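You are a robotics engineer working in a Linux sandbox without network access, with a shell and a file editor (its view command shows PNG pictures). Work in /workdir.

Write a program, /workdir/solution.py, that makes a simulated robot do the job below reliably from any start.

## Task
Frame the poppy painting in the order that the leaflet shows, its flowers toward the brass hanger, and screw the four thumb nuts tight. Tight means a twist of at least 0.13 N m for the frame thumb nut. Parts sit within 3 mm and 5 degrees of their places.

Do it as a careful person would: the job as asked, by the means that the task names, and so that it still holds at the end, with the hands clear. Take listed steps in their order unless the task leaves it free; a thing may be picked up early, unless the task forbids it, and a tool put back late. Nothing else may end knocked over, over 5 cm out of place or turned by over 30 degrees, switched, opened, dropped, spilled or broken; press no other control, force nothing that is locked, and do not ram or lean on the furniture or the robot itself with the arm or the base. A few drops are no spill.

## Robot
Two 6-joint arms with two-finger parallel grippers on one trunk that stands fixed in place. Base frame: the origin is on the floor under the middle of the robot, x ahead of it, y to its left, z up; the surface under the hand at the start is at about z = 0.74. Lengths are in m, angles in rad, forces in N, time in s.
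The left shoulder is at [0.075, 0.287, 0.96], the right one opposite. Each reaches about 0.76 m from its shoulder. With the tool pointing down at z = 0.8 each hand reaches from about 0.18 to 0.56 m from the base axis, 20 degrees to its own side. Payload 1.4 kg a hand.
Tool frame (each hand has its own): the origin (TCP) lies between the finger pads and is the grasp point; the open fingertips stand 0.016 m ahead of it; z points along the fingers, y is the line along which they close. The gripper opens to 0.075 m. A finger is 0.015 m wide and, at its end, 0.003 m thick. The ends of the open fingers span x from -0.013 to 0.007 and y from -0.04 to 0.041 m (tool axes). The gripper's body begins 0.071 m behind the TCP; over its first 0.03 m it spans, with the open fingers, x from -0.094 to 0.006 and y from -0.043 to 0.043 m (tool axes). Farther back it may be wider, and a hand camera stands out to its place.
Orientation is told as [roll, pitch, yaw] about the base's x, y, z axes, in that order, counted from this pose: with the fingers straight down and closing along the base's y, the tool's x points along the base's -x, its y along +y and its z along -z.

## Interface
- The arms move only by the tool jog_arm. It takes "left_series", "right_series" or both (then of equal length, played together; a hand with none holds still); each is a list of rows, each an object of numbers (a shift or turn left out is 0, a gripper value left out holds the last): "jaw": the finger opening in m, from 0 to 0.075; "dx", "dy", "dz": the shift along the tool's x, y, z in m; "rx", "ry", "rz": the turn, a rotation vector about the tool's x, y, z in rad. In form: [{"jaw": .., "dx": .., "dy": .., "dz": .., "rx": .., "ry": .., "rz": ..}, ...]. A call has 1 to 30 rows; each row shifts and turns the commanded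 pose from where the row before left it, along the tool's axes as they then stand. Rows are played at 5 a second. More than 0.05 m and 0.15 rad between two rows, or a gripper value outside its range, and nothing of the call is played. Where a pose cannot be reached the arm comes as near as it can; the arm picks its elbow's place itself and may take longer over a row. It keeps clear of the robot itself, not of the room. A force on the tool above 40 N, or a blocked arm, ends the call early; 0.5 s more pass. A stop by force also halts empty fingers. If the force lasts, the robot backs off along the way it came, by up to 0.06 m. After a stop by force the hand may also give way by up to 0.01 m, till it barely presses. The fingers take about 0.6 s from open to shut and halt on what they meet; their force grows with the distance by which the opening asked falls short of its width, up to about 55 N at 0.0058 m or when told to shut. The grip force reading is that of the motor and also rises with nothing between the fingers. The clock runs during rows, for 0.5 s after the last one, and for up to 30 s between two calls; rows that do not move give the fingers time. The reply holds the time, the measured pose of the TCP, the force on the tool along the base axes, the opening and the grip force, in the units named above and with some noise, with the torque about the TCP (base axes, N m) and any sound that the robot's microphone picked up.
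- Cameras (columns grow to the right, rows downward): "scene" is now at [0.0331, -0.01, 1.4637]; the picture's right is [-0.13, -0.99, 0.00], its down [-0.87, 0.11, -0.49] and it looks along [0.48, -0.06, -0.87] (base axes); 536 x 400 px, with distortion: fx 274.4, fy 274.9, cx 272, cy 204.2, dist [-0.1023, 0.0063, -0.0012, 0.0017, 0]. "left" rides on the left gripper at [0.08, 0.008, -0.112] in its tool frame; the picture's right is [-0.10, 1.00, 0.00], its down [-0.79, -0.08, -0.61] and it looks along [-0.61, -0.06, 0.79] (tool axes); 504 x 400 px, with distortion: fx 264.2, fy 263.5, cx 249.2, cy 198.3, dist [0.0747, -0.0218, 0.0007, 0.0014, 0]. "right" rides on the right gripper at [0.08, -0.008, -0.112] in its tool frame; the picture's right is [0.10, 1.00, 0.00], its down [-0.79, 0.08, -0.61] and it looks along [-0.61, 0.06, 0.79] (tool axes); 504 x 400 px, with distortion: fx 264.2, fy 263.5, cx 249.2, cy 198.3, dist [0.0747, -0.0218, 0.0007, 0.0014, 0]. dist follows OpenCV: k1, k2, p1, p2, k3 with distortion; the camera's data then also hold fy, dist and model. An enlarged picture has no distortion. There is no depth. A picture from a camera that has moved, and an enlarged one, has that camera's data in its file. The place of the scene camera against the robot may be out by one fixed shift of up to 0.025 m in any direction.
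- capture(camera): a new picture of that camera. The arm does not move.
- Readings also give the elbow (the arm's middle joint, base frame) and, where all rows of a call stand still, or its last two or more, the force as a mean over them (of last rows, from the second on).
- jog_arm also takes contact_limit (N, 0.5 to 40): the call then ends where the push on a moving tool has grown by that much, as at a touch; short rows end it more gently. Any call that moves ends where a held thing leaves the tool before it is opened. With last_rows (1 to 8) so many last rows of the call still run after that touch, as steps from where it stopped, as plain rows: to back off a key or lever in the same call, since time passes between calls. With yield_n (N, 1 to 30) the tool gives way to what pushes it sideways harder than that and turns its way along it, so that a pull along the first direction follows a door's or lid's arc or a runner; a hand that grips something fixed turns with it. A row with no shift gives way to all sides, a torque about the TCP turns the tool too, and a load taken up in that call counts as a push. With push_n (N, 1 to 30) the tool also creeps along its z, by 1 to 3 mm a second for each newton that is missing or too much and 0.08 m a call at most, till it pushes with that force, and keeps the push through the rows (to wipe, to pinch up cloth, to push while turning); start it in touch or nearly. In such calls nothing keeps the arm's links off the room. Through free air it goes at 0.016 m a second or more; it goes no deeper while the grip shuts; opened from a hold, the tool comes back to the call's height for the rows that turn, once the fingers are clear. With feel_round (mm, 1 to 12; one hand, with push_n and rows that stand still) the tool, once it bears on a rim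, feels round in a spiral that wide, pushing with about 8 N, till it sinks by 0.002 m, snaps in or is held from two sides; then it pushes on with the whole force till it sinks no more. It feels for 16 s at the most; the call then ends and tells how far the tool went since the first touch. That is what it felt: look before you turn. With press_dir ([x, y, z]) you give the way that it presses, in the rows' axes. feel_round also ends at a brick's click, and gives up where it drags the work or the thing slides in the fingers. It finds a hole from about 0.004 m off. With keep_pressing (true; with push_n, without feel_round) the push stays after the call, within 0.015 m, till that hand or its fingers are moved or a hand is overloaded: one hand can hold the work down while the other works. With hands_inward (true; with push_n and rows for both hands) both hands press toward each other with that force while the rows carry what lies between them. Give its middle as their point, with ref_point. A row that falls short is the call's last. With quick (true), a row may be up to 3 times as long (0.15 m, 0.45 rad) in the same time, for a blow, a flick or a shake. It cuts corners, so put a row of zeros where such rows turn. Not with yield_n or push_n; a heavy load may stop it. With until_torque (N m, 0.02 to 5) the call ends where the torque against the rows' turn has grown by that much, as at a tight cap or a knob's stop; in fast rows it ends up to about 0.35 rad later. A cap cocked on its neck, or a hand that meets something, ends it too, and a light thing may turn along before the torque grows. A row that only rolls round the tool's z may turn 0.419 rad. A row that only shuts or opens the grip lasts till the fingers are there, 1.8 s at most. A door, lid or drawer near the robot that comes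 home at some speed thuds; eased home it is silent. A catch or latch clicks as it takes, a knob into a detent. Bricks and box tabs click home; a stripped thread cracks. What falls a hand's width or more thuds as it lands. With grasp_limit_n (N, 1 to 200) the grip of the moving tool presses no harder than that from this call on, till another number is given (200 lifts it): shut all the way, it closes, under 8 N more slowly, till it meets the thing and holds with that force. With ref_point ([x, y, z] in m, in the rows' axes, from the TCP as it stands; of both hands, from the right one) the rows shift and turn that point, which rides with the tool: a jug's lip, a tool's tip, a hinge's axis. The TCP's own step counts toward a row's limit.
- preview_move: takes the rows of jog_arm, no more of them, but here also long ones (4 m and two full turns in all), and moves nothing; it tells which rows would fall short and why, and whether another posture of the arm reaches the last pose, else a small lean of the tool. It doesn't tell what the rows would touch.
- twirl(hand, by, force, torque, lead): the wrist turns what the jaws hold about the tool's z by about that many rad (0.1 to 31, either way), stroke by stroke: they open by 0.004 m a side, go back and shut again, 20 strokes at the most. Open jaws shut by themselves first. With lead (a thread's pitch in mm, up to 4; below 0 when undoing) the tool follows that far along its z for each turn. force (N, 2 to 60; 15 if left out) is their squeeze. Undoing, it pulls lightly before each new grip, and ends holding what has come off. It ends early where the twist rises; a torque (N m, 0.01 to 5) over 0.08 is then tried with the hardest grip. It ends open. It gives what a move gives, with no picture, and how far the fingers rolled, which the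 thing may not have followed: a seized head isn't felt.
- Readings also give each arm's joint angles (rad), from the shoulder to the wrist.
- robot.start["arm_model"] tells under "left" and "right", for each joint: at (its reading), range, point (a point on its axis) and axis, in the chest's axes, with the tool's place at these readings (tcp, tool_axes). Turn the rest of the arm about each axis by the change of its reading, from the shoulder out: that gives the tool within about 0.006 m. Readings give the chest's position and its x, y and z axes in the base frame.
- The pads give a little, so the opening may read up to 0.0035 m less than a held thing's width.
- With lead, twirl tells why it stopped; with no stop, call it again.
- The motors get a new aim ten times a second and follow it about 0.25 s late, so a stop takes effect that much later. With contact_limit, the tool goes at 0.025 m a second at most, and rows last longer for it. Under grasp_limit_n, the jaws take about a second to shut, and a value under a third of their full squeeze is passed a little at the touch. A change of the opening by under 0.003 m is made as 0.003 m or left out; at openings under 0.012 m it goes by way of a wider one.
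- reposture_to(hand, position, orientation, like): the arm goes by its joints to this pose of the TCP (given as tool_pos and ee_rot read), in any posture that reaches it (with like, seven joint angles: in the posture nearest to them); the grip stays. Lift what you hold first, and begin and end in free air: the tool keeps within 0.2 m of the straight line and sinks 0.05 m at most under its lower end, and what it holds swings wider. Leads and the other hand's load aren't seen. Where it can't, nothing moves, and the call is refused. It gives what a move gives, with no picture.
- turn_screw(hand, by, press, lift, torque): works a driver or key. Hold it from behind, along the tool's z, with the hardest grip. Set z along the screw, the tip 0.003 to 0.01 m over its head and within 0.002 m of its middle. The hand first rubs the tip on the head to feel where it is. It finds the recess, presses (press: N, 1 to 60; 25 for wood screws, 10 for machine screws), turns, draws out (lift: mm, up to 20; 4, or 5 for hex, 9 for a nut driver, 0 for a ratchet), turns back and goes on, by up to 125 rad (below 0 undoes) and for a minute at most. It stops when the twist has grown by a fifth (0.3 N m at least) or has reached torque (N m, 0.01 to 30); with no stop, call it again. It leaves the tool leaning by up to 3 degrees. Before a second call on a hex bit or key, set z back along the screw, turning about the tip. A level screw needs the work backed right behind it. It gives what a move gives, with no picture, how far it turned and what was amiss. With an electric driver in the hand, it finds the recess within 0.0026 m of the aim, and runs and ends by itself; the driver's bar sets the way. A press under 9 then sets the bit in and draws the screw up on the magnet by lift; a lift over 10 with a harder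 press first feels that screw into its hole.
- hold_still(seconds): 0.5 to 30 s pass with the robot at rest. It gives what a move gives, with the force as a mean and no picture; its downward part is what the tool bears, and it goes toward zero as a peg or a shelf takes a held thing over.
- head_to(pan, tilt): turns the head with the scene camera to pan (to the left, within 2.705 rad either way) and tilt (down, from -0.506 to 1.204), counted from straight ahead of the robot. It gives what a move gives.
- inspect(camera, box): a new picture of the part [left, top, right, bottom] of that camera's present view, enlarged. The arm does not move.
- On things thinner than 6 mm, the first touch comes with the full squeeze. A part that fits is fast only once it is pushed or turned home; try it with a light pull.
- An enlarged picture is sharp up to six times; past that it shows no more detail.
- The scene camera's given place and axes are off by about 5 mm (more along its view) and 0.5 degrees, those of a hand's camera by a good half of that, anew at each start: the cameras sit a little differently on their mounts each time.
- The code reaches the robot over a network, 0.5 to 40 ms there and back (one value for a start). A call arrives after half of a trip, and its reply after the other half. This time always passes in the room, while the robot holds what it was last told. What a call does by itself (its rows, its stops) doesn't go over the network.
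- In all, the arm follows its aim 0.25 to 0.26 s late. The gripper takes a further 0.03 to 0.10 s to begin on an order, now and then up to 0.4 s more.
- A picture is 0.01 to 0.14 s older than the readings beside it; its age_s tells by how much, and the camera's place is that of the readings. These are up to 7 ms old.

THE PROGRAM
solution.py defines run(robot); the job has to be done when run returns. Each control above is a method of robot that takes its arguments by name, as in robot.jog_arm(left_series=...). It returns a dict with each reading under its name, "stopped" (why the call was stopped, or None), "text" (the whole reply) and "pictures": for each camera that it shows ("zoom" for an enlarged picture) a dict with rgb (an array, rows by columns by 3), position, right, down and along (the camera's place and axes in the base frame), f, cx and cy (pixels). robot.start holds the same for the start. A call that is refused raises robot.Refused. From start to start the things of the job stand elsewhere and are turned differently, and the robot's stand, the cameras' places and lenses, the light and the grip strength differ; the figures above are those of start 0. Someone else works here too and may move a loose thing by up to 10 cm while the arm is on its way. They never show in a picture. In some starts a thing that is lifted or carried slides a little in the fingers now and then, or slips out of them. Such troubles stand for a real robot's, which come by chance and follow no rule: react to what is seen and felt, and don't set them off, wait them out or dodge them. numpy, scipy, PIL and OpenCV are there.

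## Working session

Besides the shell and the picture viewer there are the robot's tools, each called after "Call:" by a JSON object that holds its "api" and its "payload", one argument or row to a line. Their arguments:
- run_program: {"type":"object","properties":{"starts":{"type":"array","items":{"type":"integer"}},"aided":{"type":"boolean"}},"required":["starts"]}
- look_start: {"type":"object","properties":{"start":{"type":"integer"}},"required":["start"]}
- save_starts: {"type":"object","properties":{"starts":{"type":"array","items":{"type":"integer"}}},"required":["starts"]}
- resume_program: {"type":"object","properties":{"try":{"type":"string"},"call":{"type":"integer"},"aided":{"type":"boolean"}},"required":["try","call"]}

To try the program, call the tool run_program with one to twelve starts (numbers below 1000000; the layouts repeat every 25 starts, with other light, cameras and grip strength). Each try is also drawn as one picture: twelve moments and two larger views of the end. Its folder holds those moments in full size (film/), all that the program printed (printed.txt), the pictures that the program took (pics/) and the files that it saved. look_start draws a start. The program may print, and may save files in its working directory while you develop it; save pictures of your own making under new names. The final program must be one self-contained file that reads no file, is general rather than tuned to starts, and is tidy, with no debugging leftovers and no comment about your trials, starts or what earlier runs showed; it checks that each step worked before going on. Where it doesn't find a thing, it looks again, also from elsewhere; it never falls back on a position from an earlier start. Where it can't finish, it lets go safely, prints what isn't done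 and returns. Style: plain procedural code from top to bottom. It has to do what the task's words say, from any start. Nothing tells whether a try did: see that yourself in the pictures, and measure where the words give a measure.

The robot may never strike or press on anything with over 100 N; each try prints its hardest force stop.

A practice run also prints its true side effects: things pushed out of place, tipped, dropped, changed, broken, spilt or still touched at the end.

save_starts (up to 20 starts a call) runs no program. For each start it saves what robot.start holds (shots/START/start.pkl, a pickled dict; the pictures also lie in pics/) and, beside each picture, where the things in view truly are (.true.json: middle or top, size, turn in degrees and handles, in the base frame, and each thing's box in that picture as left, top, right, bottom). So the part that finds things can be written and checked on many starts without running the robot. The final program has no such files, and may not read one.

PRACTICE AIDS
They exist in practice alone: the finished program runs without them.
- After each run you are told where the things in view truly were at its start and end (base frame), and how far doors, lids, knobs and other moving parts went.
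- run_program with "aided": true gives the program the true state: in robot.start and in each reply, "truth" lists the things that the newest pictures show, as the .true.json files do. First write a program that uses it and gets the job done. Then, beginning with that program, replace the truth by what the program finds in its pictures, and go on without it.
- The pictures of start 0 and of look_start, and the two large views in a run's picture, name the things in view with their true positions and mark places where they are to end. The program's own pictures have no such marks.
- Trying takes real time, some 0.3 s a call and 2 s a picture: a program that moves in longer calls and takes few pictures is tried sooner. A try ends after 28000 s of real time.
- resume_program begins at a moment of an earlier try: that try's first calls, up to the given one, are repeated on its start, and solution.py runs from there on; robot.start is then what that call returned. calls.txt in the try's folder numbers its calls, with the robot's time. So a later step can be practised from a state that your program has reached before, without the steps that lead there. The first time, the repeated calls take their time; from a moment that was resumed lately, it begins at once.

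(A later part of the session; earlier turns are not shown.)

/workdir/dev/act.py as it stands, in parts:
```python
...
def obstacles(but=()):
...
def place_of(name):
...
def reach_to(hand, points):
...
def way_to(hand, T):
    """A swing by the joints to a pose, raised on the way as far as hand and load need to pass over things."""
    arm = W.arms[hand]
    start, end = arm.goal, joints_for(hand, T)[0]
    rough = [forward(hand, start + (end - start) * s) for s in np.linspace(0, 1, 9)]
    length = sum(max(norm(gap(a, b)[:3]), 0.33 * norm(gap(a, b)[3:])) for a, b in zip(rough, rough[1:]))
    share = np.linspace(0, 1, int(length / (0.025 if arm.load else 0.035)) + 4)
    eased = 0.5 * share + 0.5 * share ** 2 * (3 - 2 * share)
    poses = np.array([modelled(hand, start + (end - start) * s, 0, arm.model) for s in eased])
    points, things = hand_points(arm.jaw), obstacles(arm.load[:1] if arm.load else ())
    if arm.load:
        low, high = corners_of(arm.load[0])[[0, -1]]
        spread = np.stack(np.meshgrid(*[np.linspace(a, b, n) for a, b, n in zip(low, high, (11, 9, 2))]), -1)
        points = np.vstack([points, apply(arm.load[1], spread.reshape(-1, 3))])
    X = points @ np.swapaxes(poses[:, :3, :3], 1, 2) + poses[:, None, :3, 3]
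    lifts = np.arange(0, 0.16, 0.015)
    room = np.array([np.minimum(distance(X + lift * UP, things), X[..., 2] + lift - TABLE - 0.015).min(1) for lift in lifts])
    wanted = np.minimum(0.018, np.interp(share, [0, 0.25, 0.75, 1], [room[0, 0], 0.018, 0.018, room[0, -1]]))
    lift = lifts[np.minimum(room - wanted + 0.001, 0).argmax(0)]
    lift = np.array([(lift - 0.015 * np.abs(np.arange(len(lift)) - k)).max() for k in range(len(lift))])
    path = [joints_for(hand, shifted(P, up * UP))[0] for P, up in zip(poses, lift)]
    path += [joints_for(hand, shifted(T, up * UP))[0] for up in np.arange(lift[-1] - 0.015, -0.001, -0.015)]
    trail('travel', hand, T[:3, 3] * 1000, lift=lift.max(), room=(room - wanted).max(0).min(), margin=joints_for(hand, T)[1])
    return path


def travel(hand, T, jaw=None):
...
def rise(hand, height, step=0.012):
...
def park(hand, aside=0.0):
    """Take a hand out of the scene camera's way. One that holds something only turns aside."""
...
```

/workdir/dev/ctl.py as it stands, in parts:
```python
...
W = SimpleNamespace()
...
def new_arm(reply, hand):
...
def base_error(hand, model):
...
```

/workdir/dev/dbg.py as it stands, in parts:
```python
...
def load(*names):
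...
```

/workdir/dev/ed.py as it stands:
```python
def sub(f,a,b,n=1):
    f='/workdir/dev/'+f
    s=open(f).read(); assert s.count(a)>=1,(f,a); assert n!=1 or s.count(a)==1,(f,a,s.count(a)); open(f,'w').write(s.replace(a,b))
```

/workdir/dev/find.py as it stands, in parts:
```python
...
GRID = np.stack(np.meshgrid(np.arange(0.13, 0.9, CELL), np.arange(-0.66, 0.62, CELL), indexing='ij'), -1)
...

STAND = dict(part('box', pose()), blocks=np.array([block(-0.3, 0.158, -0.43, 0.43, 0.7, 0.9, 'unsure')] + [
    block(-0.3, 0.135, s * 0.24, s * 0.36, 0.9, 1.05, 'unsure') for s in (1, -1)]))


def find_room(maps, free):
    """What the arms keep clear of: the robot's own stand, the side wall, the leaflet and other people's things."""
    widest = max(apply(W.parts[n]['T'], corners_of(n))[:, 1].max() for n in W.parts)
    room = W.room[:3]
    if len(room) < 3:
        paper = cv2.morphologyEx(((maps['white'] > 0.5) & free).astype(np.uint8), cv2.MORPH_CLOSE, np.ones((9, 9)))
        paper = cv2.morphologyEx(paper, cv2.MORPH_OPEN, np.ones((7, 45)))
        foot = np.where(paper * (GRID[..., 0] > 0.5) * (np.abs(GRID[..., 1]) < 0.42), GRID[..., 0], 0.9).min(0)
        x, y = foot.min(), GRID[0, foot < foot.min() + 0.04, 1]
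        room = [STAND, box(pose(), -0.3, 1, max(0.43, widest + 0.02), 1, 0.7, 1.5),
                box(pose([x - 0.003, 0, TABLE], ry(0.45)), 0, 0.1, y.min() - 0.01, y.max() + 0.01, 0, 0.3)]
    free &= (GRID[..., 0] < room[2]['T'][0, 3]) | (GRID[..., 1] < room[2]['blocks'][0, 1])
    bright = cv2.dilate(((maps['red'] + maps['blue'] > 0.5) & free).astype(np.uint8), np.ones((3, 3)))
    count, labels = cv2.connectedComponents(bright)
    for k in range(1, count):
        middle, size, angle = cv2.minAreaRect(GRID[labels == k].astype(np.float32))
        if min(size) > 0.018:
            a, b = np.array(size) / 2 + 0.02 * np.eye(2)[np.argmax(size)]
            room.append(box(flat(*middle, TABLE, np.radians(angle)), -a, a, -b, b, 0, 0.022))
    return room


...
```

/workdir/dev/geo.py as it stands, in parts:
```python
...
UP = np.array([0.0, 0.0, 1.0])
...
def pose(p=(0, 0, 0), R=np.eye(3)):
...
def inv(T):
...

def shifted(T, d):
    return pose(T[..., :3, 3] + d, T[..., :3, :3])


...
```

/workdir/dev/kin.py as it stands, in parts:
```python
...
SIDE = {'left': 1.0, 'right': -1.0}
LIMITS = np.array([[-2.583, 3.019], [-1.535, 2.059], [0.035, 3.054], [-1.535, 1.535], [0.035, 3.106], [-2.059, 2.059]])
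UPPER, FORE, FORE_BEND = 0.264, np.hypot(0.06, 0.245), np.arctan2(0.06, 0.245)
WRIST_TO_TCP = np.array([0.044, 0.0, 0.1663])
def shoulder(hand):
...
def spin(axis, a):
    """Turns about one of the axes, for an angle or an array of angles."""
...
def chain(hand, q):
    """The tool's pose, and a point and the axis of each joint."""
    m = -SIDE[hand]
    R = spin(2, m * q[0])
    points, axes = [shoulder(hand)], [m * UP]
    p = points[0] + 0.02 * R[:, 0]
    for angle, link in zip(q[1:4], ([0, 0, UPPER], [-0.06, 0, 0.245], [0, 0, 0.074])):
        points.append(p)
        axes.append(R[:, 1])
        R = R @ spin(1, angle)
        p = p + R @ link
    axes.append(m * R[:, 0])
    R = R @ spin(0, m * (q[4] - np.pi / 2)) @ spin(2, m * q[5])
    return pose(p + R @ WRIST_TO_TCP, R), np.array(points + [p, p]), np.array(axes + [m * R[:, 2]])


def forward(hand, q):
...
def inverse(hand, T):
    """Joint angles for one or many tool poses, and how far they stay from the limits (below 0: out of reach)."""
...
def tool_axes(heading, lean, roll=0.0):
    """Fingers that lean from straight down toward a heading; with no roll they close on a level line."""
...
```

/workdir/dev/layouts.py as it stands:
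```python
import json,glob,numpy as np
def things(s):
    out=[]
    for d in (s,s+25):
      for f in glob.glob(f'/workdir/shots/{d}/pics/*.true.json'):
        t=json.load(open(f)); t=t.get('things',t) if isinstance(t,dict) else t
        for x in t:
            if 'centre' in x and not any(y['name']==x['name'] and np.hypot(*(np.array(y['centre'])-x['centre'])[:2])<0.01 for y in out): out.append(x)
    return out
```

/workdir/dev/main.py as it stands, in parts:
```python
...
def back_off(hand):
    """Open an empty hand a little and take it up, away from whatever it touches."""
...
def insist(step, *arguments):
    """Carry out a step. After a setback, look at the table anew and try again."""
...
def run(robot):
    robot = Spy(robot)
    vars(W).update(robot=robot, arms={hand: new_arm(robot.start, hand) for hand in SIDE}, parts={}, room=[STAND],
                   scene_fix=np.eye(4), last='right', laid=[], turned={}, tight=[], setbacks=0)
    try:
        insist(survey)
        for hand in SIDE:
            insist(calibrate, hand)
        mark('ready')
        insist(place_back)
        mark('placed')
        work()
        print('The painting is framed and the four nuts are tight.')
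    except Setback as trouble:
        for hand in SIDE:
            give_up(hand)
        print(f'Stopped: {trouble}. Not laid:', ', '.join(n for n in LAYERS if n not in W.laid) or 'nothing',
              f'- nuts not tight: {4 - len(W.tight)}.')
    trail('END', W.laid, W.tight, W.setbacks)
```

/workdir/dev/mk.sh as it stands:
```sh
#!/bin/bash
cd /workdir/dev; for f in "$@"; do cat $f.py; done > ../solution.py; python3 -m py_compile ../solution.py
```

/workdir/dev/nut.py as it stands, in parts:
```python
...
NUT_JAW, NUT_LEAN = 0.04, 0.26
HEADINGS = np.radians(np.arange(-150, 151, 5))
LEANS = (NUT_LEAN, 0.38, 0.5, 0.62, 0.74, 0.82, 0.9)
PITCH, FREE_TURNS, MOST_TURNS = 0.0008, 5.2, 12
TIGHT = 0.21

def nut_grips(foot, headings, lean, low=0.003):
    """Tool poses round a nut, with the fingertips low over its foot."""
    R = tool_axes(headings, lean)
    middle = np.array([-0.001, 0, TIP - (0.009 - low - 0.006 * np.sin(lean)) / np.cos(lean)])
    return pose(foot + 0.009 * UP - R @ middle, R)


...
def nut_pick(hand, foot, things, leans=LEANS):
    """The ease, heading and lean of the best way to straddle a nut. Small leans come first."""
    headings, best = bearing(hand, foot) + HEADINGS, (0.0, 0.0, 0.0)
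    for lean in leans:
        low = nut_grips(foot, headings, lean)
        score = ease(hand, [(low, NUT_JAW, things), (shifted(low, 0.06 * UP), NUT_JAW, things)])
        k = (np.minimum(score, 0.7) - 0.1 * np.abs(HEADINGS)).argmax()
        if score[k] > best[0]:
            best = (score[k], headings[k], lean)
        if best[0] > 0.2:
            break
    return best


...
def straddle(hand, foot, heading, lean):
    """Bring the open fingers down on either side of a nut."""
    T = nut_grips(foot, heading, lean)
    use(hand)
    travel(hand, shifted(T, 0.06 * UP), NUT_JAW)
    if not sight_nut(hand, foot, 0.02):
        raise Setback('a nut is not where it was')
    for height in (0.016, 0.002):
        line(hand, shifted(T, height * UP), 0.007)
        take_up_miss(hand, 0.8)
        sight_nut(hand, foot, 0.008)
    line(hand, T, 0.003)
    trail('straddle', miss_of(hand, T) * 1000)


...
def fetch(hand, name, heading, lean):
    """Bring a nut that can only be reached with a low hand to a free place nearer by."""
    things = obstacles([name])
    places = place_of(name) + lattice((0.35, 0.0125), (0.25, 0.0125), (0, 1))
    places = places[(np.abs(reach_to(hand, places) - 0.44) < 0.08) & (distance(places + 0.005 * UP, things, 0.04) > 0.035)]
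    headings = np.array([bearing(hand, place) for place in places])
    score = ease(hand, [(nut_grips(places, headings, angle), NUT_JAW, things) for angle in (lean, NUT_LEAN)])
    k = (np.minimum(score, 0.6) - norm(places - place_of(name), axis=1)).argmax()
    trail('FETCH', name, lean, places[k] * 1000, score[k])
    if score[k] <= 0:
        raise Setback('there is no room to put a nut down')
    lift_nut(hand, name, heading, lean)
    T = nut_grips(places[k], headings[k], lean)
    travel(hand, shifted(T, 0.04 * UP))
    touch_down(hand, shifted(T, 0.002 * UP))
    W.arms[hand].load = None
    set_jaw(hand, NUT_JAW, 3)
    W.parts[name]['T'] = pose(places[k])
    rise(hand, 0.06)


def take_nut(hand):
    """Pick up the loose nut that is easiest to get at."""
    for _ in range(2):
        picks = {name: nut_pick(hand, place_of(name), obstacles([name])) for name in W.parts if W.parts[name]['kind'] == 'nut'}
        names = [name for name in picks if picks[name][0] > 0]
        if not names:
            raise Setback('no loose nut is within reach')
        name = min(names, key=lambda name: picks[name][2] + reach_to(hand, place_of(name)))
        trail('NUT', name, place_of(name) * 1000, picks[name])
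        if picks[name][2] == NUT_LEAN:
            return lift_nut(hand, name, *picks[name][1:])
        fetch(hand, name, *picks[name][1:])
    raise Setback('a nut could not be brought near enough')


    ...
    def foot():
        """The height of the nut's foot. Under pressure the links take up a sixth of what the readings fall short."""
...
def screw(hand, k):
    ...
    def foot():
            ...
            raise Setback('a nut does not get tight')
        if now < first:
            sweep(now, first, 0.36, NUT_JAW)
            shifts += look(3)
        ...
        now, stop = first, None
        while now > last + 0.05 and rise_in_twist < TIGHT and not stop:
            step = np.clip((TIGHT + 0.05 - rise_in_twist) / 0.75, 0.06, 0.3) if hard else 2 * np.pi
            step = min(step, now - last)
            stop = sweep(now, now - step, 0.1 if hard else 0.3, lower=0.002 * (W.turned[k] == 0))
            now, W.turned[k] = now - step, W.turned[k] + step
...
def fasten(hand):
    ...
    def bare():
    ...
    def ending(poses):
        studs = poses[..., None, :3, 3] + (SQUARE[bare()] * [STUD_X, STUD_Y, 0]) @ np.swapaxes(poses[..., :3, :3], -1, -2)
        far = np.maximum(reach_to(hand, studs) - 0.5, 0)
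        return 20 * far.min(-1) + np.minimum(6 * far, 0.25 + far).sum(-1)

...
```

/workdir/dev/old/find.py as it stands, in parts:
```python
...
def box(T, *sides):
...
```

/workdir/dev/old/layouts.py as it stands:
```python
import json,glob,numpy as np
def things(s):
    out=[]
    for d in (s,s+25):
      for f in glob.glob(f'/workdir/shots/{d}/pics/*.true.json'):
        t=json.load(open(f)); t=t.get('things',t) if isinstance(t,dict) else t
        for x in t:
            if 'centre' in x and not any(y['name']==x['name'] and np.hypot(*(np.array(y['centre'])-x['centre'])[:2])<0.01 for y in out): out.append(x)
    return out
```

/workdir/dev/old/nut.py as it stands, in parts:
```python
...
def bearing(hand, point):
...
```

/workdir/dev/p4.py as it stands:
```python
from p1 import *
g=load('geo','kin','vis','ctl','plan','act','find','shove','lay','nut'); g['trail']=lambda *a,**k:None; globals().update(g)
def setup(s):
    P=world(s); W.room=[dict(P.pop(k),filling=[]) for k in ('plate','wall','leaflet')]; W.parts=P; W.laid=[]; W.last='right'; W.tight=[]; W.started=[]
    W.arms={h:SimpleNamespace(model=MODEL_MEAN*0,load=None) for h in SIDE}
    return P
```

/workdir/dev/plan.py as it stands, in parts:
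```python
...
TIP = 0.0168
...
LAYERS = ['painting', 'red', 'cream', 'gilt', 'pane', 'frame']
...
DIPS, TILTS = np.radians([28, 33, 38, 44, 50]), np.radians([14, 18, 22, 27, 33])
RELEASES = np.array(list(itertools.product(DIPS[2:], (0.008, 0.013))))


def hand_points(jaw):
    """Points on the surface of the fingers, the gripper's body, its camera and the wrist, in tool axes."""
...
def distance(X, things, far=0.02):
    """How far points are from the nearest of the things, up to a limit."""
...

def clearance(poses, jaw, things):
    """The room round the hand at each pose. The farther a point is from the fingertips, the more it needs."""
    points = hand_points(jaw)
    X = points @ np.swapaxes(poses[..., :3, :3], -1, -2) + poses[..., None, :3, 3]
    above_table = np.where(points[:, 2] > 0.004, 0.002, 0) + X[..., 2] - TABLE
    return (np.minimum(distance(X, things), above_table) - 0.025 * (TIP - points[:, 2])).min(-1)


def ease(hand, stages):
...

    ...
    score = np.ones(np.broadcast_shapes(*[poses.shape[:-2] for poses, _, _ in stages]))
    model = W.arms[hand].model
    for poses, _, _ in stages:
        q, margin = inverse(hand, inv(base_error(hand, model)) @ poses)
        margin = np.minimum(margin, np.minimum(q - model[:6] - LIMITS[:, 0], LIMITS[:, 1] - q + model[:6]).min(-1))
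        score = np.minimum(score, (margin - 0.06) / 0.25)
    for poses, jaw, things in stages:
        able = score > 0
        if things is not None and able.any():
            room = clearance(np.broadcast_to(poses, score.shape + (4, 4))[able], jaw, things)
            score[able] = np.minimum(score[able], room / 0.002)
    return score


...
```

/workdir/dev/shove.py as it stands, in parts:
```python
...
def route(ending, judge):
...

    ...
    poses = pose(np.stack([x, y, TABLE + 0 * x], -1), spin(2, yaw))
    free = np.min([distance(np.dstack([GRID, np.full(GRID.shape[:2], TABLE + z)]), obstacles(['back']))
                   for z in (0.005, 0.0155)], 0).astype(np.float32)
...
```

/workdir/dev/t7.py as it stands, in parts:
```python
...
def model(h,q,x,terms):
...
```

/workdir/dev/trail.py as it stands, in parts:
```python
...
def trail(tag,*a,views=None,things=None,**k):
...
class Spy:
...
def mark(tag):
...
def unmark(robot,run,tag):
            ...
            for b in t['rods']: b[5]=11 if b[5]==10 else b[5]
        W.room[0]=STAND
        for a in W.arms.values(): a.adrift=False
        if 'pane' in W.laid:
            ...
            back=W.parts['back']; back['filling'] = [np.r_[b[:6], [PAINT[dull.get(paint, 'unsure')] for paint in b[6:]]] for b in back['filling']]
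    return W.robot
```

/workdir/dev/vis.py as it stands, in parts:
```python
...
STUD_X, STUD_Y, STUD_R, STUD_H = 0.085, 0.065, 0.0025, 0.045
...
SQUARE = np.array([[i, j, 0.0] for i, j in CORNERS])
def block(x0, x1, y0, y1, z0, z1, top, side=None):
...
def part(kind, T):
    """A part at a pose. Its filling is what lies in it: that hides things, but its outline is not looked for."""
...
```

```bash
cd /workdir/dev; python3 - <<'E'
from ed import sub
sub('kin.py','''    """The tool's pose, and a point and the axis of each joint."""
    m = -SIDE[hand]
    R = spin(2, m * q[0])
    points, axes = [shoulder(hand)], [m * UP]
    p = points[0] + 0.02 * R[:, 0]
    for angle, link in zip(q[1:4], ([0, 0, UPPER], [-0.06, 0, 0.245], [0, 0, 0.074])):
        points.append(p)
        axes.append(R[:, 1])
        R = R @ spin(1, angle)
        p = p + R @ link
    axes.append(m * R[:, 0])
    R = R @ spin(0, m * (q[4] - np.pi / 2)) @ spin(2, m * q[5])
    return pose(p + R @ WRIST_TO_TCP, R), np.array(points + [p, p]), np.array(axes + [m * R[:, 2]])
''','''    """The tool's pose, and a point and the axis of each joint, for one or many sets of joint angles."""
    m, q = -SIDE[hand], np.moveaxis(q, -1, 0)
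    R = spin(2, m * q[0])
    p = shoulder(hand) + 0.02 * R[..., 0]
    points, axes = [p - 0.02 * R[..., 0]], [m * R[..., 2]]
    for angle, link in zip(q[1:4], ([0, 0, UPPER], [-0.06, 0, 0.245], [0, 0, 0.074])):
        points.append(p)
        axes.append(R[..., 1])
        R = R @ spin(1, angle)
        p = p + R @ link
    axes.append(m * R[..., 0])
    R = R @ spin(0, m * (q[4] - np.pi / 2)) @ spin(2, m * q[5])
    return pose(p + R @ WRIST_TO_TCP, R), np.array(points + [p, p]), np.array(axes + [m * R[..., 2]])
''')
sub('plan.py','''def clearance(poses, jaw, things):
    """The room round the hand at each pose. The farther a point is from the fingertips, the more it needs."""
    points = hand_points(jaw)
    X = points @ np.swapaxes(poses[..., :3, :3], -1, -2) + poses[..., None, :3, 3]
''','''def clearance(poses, jaw, things):
    """The room round the hand at each pose. The farther a point is from the fingertips, the more it needs."""
    points = hand_points(jaw)
    X = apply_each(poses, points)
''')
sub('geo.py','''def shifted(T, d):''','''def apply_each(poses, X):
    return X @ np.swapaxes(poses[..., :3, :3], -1, -2) + poses[..., None, :3, 3]


def shifted(T, d):''')
sub('plan.py','''    model = W.arms[hand].model
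    for poses, _, _ in stages:
        q, margin = inverse(hand, inv(base_error(hand, model)) @ poses)
        margin = np.minimum(margin, np.minimum(q - model[:6] - LIMITS[:, 0], LIMITS[:, 1] - q + model[:6]).min(-1))
        score = np.minimum(score, (margin - 0.06) / 0.25)
    for poses, jaw, things in stages:
        able = score > 0
        if things is not None and able.any():
            room = clearance(np.broadcast_to(poses, score.shape + (4, 4))[able], jaw, things)
            score[able] = np.minimum(score[able], room / 0.002)
    return score
''','''    model, readings = W.arms[hand].model, []
    for poses, _, _ in stages:
        q, margin = inverse(hand, inv(base_error(hand, model)) @ poses)
        q = np.broadcast_to(q - model[:6], score.shape + (6,))
        margin = np.minimum(margin, np.minimum(q - LIMITS[:, 0], LIMITS[:, 1] - q).min(-1))
        score = np.minimum(score, (margin - 0.06) / 0.25)
        readings.append(q)
    for q, (poses, jaw, things) in zip(readings, stages):
        poses = np.broadcast_to(poses, score.shape + (4, 4))
        near = (score > 0) & (poses[..., 0, 3] < 0.4)
        room = distance(apply_each(forward(hand, q[near]), hand_points(jaw)), [STAND], 0.03).min(-1)
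        score[near] = np.minimum(score[near], (room - 0.003) / 0.027)
        if things is not None:
            score[score > 0] = np.minimum(score[score > 0], clearance(poses[score > 0], jaw, things) / 0.002)
    return score
''')
sub('find.py','''STAND = dict(part('box', pose()), blocks=np.array([block(-0.3, 0.158, -0.43, 0.43, 0.7, 0.9, 'unsure')] + [
    block(-0.3, 0.135, s * 0.24, s * 0.36, 0.9, 1.05, 'unsure') for s in (1, -1)]))


''','')
sub('plan.py','''RELEASES = np.array(list(itertools.product(DIPS[2:], (0.008, 0.013))))
''','''RELEASES = np.array(list(itertools.product(DIPS[2:], (0.008, 0.013))))
STAND = dict(part('box', pose()), blocks=np.array([block(-0.3, 0.158, -0.43, 0.43, 0.7, 0.9, 'unsure')] + [
    block(-0.3, 0.135, s * 0.24, s * 0.36, 0.9, 1.05, 'unsure') for s in (1, -1)]))
''')
sub('find.py','''    """What the arms keep clear of: the robot's own stand, the side wall, the leaflet and other people's things."""''','''    """What the arms keep clear of: the side wall, the leaflet and other people's things."""''')
sub('find.py','''    room = W.room[:3]
    if len(room) < 3:''','''    room = W.room[:2]
    if not room:''')
sub('find.py','''room = [STAND, box(pose(), -0.3, 1,''','''room = [box(pose(), -0.3, 1,''')
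sub('find.py','''    free &= (GRID[..., 0] < room[2]['T'][0, 3]) | (GRID[..., 1] < room[2]['blocks'][0, 1])''','''    free &= (GRID[..., 0] < room[1]['T'][0, 3]) | (GRID[..., 1] < room[1]['blocks'][0, 1])''')
sub('main.py','room=[STAND]','room=[]')
sub('shove.py',"""TABLE + z)]), obstacles(['back']))""","""TABLE + z)]), obstacles(['back']) + [STAND])""")
sub('act.py','''    points, things = hand_points(arm.jaw), obstacles(arm.load[:1] if arm.load else ())
''','''    points = hand_points(arm.jaw)
    things = obstacles(arm.load[:1] if arm.load else ()) + [dict(STAND, T=shifted(base_error(hand, arm.model), [0.01, 0, 0]))]
''')
sub('act.py','''    X = points @ np.swapaxes(poses[:, :3, :3], 1, 2) + poses[:, None, :3, 3]
''','''    X = apply_each(poses, points)
''')
sub('nut.py','''        studs = poses[..., None, :3, 3] + (SQUARE[bare()] * [STUD_X, STUD_Y, 0]) @ np.swapaxes(poses[..., :3, :3], -1, -2)
        far = np.maximum(reach_to(hand, studs) - 0.5, 0)''','''        far = np.maximum(reach_to(hand, apply_each(poses, SQUARE[bare()] * [STUD_X, STUD_Y, 0])) - 0.5, 0)''')
sub('trail.py',"        W.room[0]=STAND\n","")
sub('trail.py',"    return W.robot\n","    if run<'036': W.room=W.room[1:]\n    return W.robot\n")
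sub('p4.py',"W.room=[dict(P.pop(k),filling=[]) for k in ('plate','wall','leaflet')]","W.room=[dict(P.pop(k),filling=[]) for k in ('plate','wall','leaflet')][1:]")
sub('nut.py','''LEANS = (NUT_LEAN, 0.38, 0.5, 0.62, 0.74, 0.82, 0.9)''','''LEANS = (NUT_LEAN, 0.38, 0.5, 0.1, -0.05, 0.62, 0.74, 0.82, 0.9, 0.98, 1.06)''')
sub('nut.py','''        if best[0] > 0.2:
            break''','''        if best[0] > 0.4:
            break''')
E
python3 p11.py 2 7 11 12 14 17 19
```

```text
2 0.516: 1.00 hd  0.00 l 0.26 | 0.160: 0.29 hd  1.22 l -0.05 | 0.540: 1.00 hd  0.00 l 0.38 | 0.439: 1.00 hd  0.00 l 0.26
7 0.687: 0.58 hd  0.00 l 0.90 | 0.258: 1.00 hd  0.00 l 0.26 | 0.513: 1.00 hd  0.00 l 0.26 | 0.465: 1.00 hd  0.00 l 0.26
11 0.442: 1.00 hd  0.00 l 0.26 | 0.476: 1.00 hd  0.00 l 0.26 | 0.524: 0.75 hd  0.00 l 0.26 | 0.688: 0.54 hd  0.00 l 0.90
12 0.331: 1.00 hd  0.00 l 0.26 | 0.485: 1.00 hd  0.00 l 0.26 | 0.604: 1.00 hd  0.00 l 0.62 | 0.672: 0.00 hd -0.07 l 0.00
14 0.248: 0.76 hd  0.44 l 0.26 | 0.214: 0.74 hd -0.79 l 0.26 | 0.510: 1.00 hd  0.00 l 0.26 | 0.643: 0.90 hd  0.00 l 0.74
17 0.577: 1.00 hd  0.00 l 0.50 | 0.280: 0.78 hd  0.26 l 0.26 | 0.350: 1.00 hd  0.00 l 0.26 | 0.596: 1.00 hd  0.00 l 0.62
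19 0.235: 0.74 hd  0.52 l 0.26 | 0.707: 0.00 hd -0.01 l 0.00 | 0.516: 1.00 hd  0.00 l 0.26 | 0.364: 1.00 hd  0.00 l 0.26
```

```bash
cd /workdir/dev; python3 - <<'E'
from ed import sub
sub('nut.py','''def nut_grips(foot, headings, lean, low=0.003):
    """Tool poses round a nut, with the fingertips low over its foot."""
    R = tool_axes(headings, lean)
    middle = np.array([-0.001, 0, TIP - (0.009 - low - 0.006 * np.sin(lean)) / np.cos(lean)])
    return pose(foot + 0.009 * UP - R @ middle, R)
''','''def nut_grips(foot, headings, lean):
    """Tool poses round a nut. The fingertips stay low, unless the hand leans so far that its camera needs the room."""
    R, higher = tool_axes(headings, lean), 0.05 * max(lean - 0.88, 0)
    corner = spin(2, headings) @ [0.0045 * lean + 0.4 * higher - 0.0068, 0, 0.0028 + higher]
    return pose(foot + corner - R @ [0.006, 0, TIP], R)
''')
sub('nut.py','0.82, 0.9, 0.98, 1.06)','0.82, 0.88, 0.92, 0.95, 0.98)')
E
cat > p12.py <<'E'
from p4 import *
for s in map(int,sys.argv[1:]):
    P=setup(s); out=[]
    for n in LAYERS: del P[n]
    n=max([n for n in P if P[n]['kind']=='nut'],key=lambda n:reach_to('right',place_of(n)))
    for m in [m for m in P if P[m]['kind']=='nut' and m!=n]: del P[m]
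    f=place_of(n); print(s,f,nut_pick('right',f,obstacles([n])))
    for lean in (0.82,0.88,0.92,0.95,0.98,1.01):
        T=nut_grips(f,bearing('right',f),lean)
        print('  ',lean,'margin %.3f'%inverse('right',T)[1],'table %.4f'%clearance(T,NUT_JAW,[]),[(k,round(float(clearance(T,NUT_JAW,[t])),4)) for k,t in list(P.items())+list(enumerate(W.room)) if k!=n and clearance(T,NUT_JAW,[t])<clearance(T,NUT_JAW,[])])
E
python3 p12.py 12 19 7 11
```

```text
12 [ 0.73  -0.252  0.74 ] (0.0, 0.0, 0.0)
   0.82 margin 0.215 table 0.0048 [(1, -0.0165)]
   0.88 margin 0.334 table 0.0048 [(1, -0.0161)]
   0.92 margin 0.402 table 0.0050 [(1, -0.0157)]
   0.95 margin 0.451 table 0.0020 [(1, -0.0154)]
   0.98 margin 0.498 table -0.0010 [(1, -0.0151)]
   1.01 margin 0.542 table -0.0040 [(1, -0.0148)]
19 [ 0.767 -0.293  0.74 ] (np.float64(0.12234565802278685), np.float64(0.00990066658798858), 0.95)
   0.82 margin -0.138 table 0.0048 [(1, -0.0038)]
   0.88 margin -0.019 table 0.0048 [(1, -0.0037)]
   0.92 margin 0.049 table 0.0050 [(1, 0.0006)]
   0.95 margin 0.098 table 0.0020 []
   0.98 margin 0.145 table -0.0010 []
   1.01 margin 0.190 table -0.0040 []
7 [ 0.747 -0.304  0.74 ] (np.float64(0.4129928568620602), np.float64(-0.005822350509767939), 0.88)
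   0.82 margin 0.062 table 0.0048 []
   0.88 margin 0.181 table 0.0048 []
   0.92 margin 0.250 table 0.0050 []
   0.95 margin 0.298 table 0.0020 []
   0.98 margin 0.345 table -0.0010 []
   1.01 margin 0.390 table -0.0040 []
11 [ 0.71  -0.526  0.74 ] (np.float64(0.6615601248895888), np.float64(-0.33461749133337376), 0.92)
   0.82 margin 0.050 table 0.0048 []
   0.88 margin 0.170 table 0.0048 []
   0.92 margin 0.238 table 0.0050 []
   0.95 margin 0.287 table 0.0020 []
   0.98 margin 0.333 table -0.0010 []
   1.01 margin 0.378 table -0.0040 []
```

```bash
cd /workdir; ls shots/12/pics shots/19/pics; python3 - <<'E'
import cv2,glob,numpy as np
ims=[cv2.resize(cv2.imread(glob.glob(f'shots/{s}/pics/*scene.png')[0])[20:260,150:480],None,fx=2.6,fy=2.6,interpolation=cv2.INTER_CUBIC) for s in (12,19,7,11)]
cv2.imwrite('/tmp/a.png',np.vstack([np.hstack(ims[:2]),np.hstack(ims[2:])]))
E
grep -n "leaflet" dev/p1.py | cut -c1-300; ls runs | grep -E "start(12|19|7|11|37|44|32|36|62|69|57|61)$"
```

```text
shots/12/pics:
000_left.json
000_left.png
000_left.true.json
000_right.json
000_right.png
000_right.true.json
000_scene.json
000_scene.png
000_scene.true.json

shots/19/pics:
000_left.json
000_left.png
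000_left.true.json
000_right.json
000_right.png
000_right.true.json
000_scene.json
000_scene.png
000_scene.true.json
19:    P['leaflet']=box(pose([x,0,0.74],ry(0.45)),0,0.1,-0.25,0.21,0,0.3)
016_start7
031_start57
031_start61
031_start69
```

View /tmp/a.png

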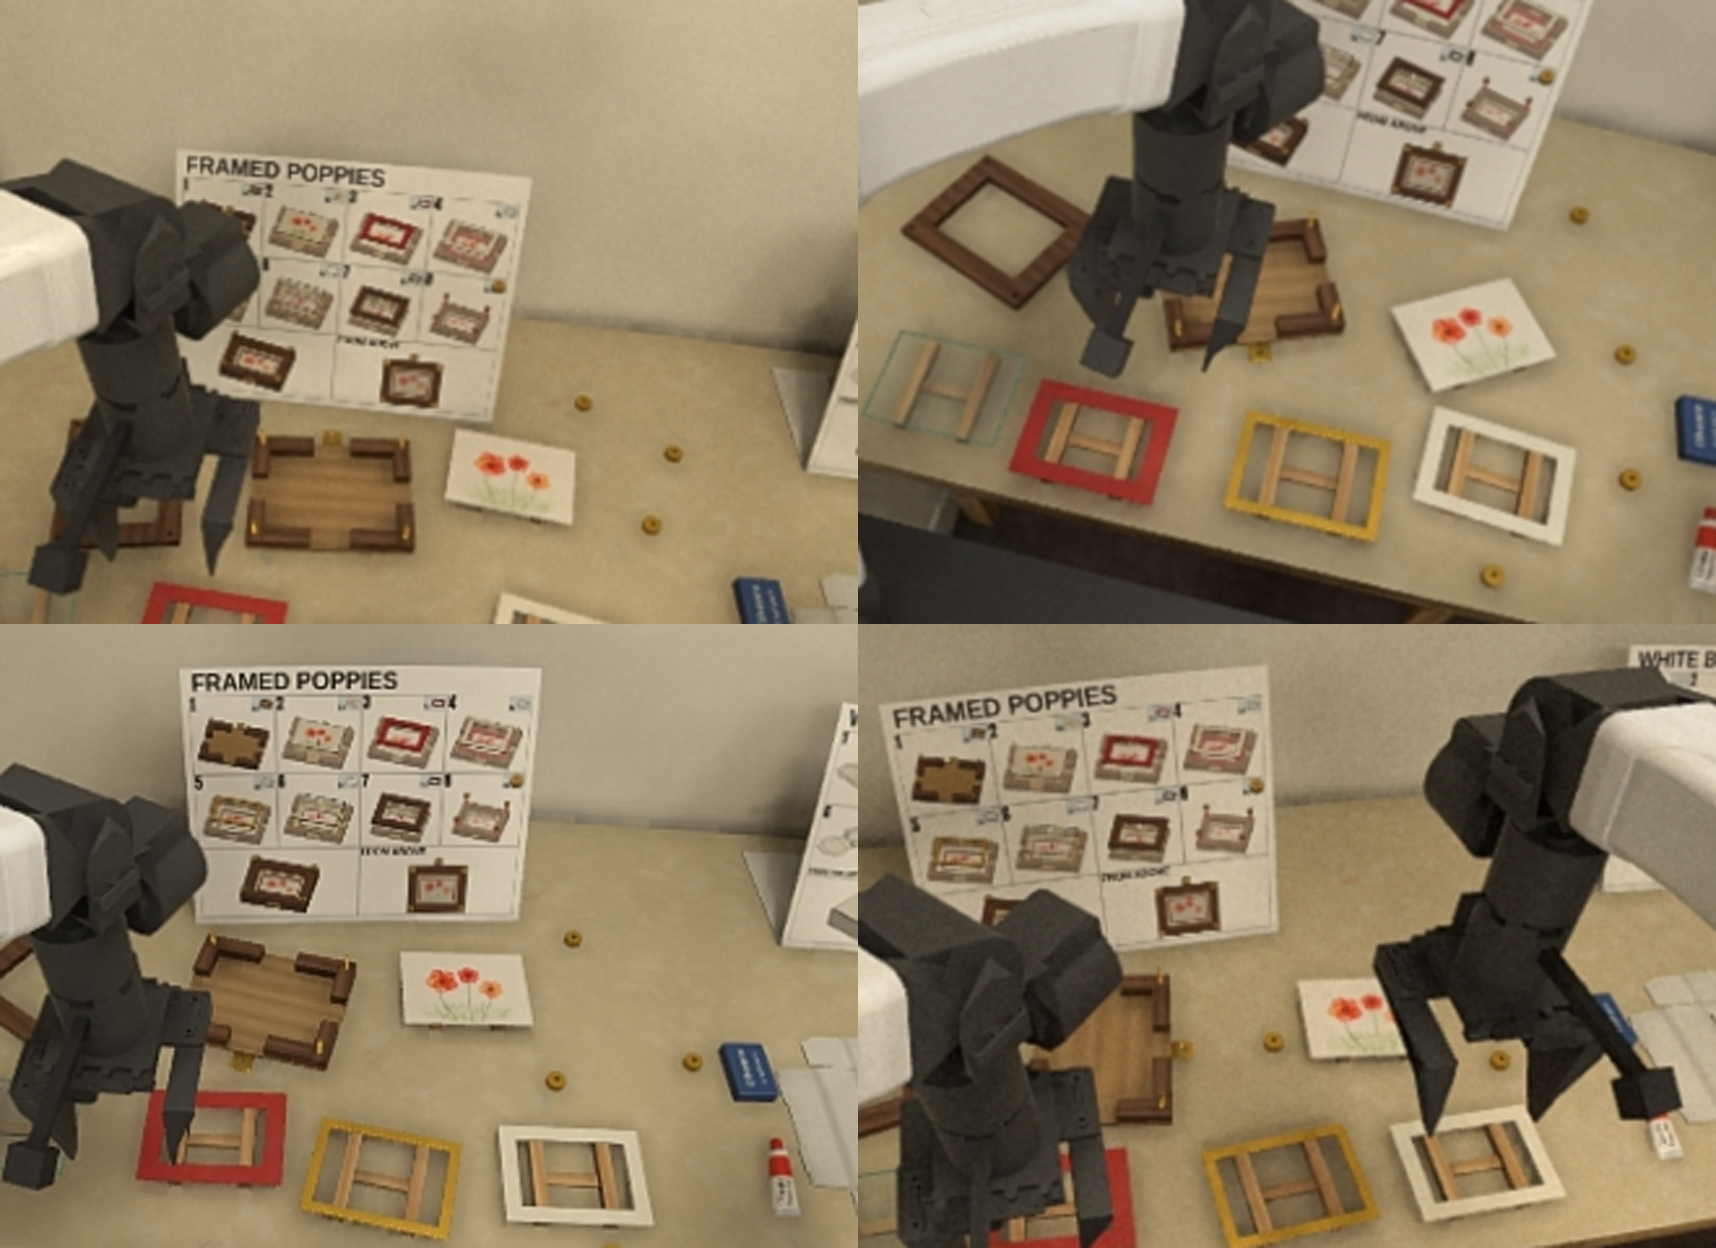

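```bash
cd /workdir/dev; python3 - <<'E'
from ed import sub
sub('nut.py','''    travel(hand, shifted(T, 0.06 * UP), NUT_JAW)
    if not sight_nut''','''    travel(hand, shifted(T, max(0.06, 0.1 * lean) * UP), NUT_JAW)
    if not sight_nut''')
sub('nut.py','''    places = places[(np.abs(reach_to(hand, places) - 0.44) < 0.08) & (distance(places + 0.005 * UP, things, 0.04) > 0.035)]
''','''    places = places[(np.abs(reach_to(hand, places) - 0.44) < 0.08) & (np.abs(places[:, 1]) < 0.4)]
    places = places[distance(places + 0.005 * UP, things, 0.04) > 0.035]
''')
sub('nut.py','''            step = np.clip((TIGHT + 0.05 - rise_in_twist) / 0.75, 0.06, 0.3) if hard else 2 * np.pi
            step = min(step, now - last)
''','''            step = 2 * np.pi if not hard else 0.3 if W.turned[k] < SEATED * 2 * np.pi else 0.16
            step = min(step, now - last)
''')
sub('nut.py','PITCH, FREE_TURNS, MOST_TURNS = 0.0008, 5.2, 12','PITCH, FREE_TURNS, SEATED, MOST_TURNS = 0.0008, 5.2, 5.9, 12')
sub('nut.py',"name = min(names, key=lambda name: picks[name][2] + reach_to(hand, place_of(name)))","name = min(names, key=lambda name: abs(picks[name][2] - NUT_LEAN) + reach_to(hand, place_of(name)))")
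E
cat > exp25.py <<'E'

def run(robot):
    robot = Spy(robot)
    vars(W).update(robot=robot, arms={hand: new_arm(robot.start, hand) for hand in SIDE}, parts={}, room=[],
                   scene_fix=np.eye(4), last='right', laid=[], turned={}, tight=[], setbacks=0)
    insist(survey); insist(calibrate,'right'); mark('ready')
    trail('ROOM',[(t['T'][:3,3].round(3),t['blocks'][0,:6].round(3)) for t in W.room])
    h='right'
    nuts=[n for n in W.parts if n.startswith('nut')]
    picks={n:nut_pick(h,place_of(n),obstacles([n])) for n in nuts}
    trail('PICKS',[(place_of(n).round(3),np.round(picks[n],2)) for n in nuts])
    for n in sorted(nuts,key=lambda n:reach_to(h,place_of(n))):
        p=nut_pick(h,place_of(n),obstacles([n]))
        if p[0]>0 and (p[2]>0.7 or p[2]<0.2):
            try:
                fetch(h,n,*p[1:]); trail('FETCHED',place_of(n))
                p=nut_pick(h,place_of(n),obstacles([n])); straddle(h,place_of(n),*p[1:]); rise(h,0.06)
            except Setback as e:
                trail('SETBACK',e); back_off(h)
    park(h)
E
./mk.sh geo kin vis ctl plan act find shove lay nut trail main exp25
```

```text
(no output)
```

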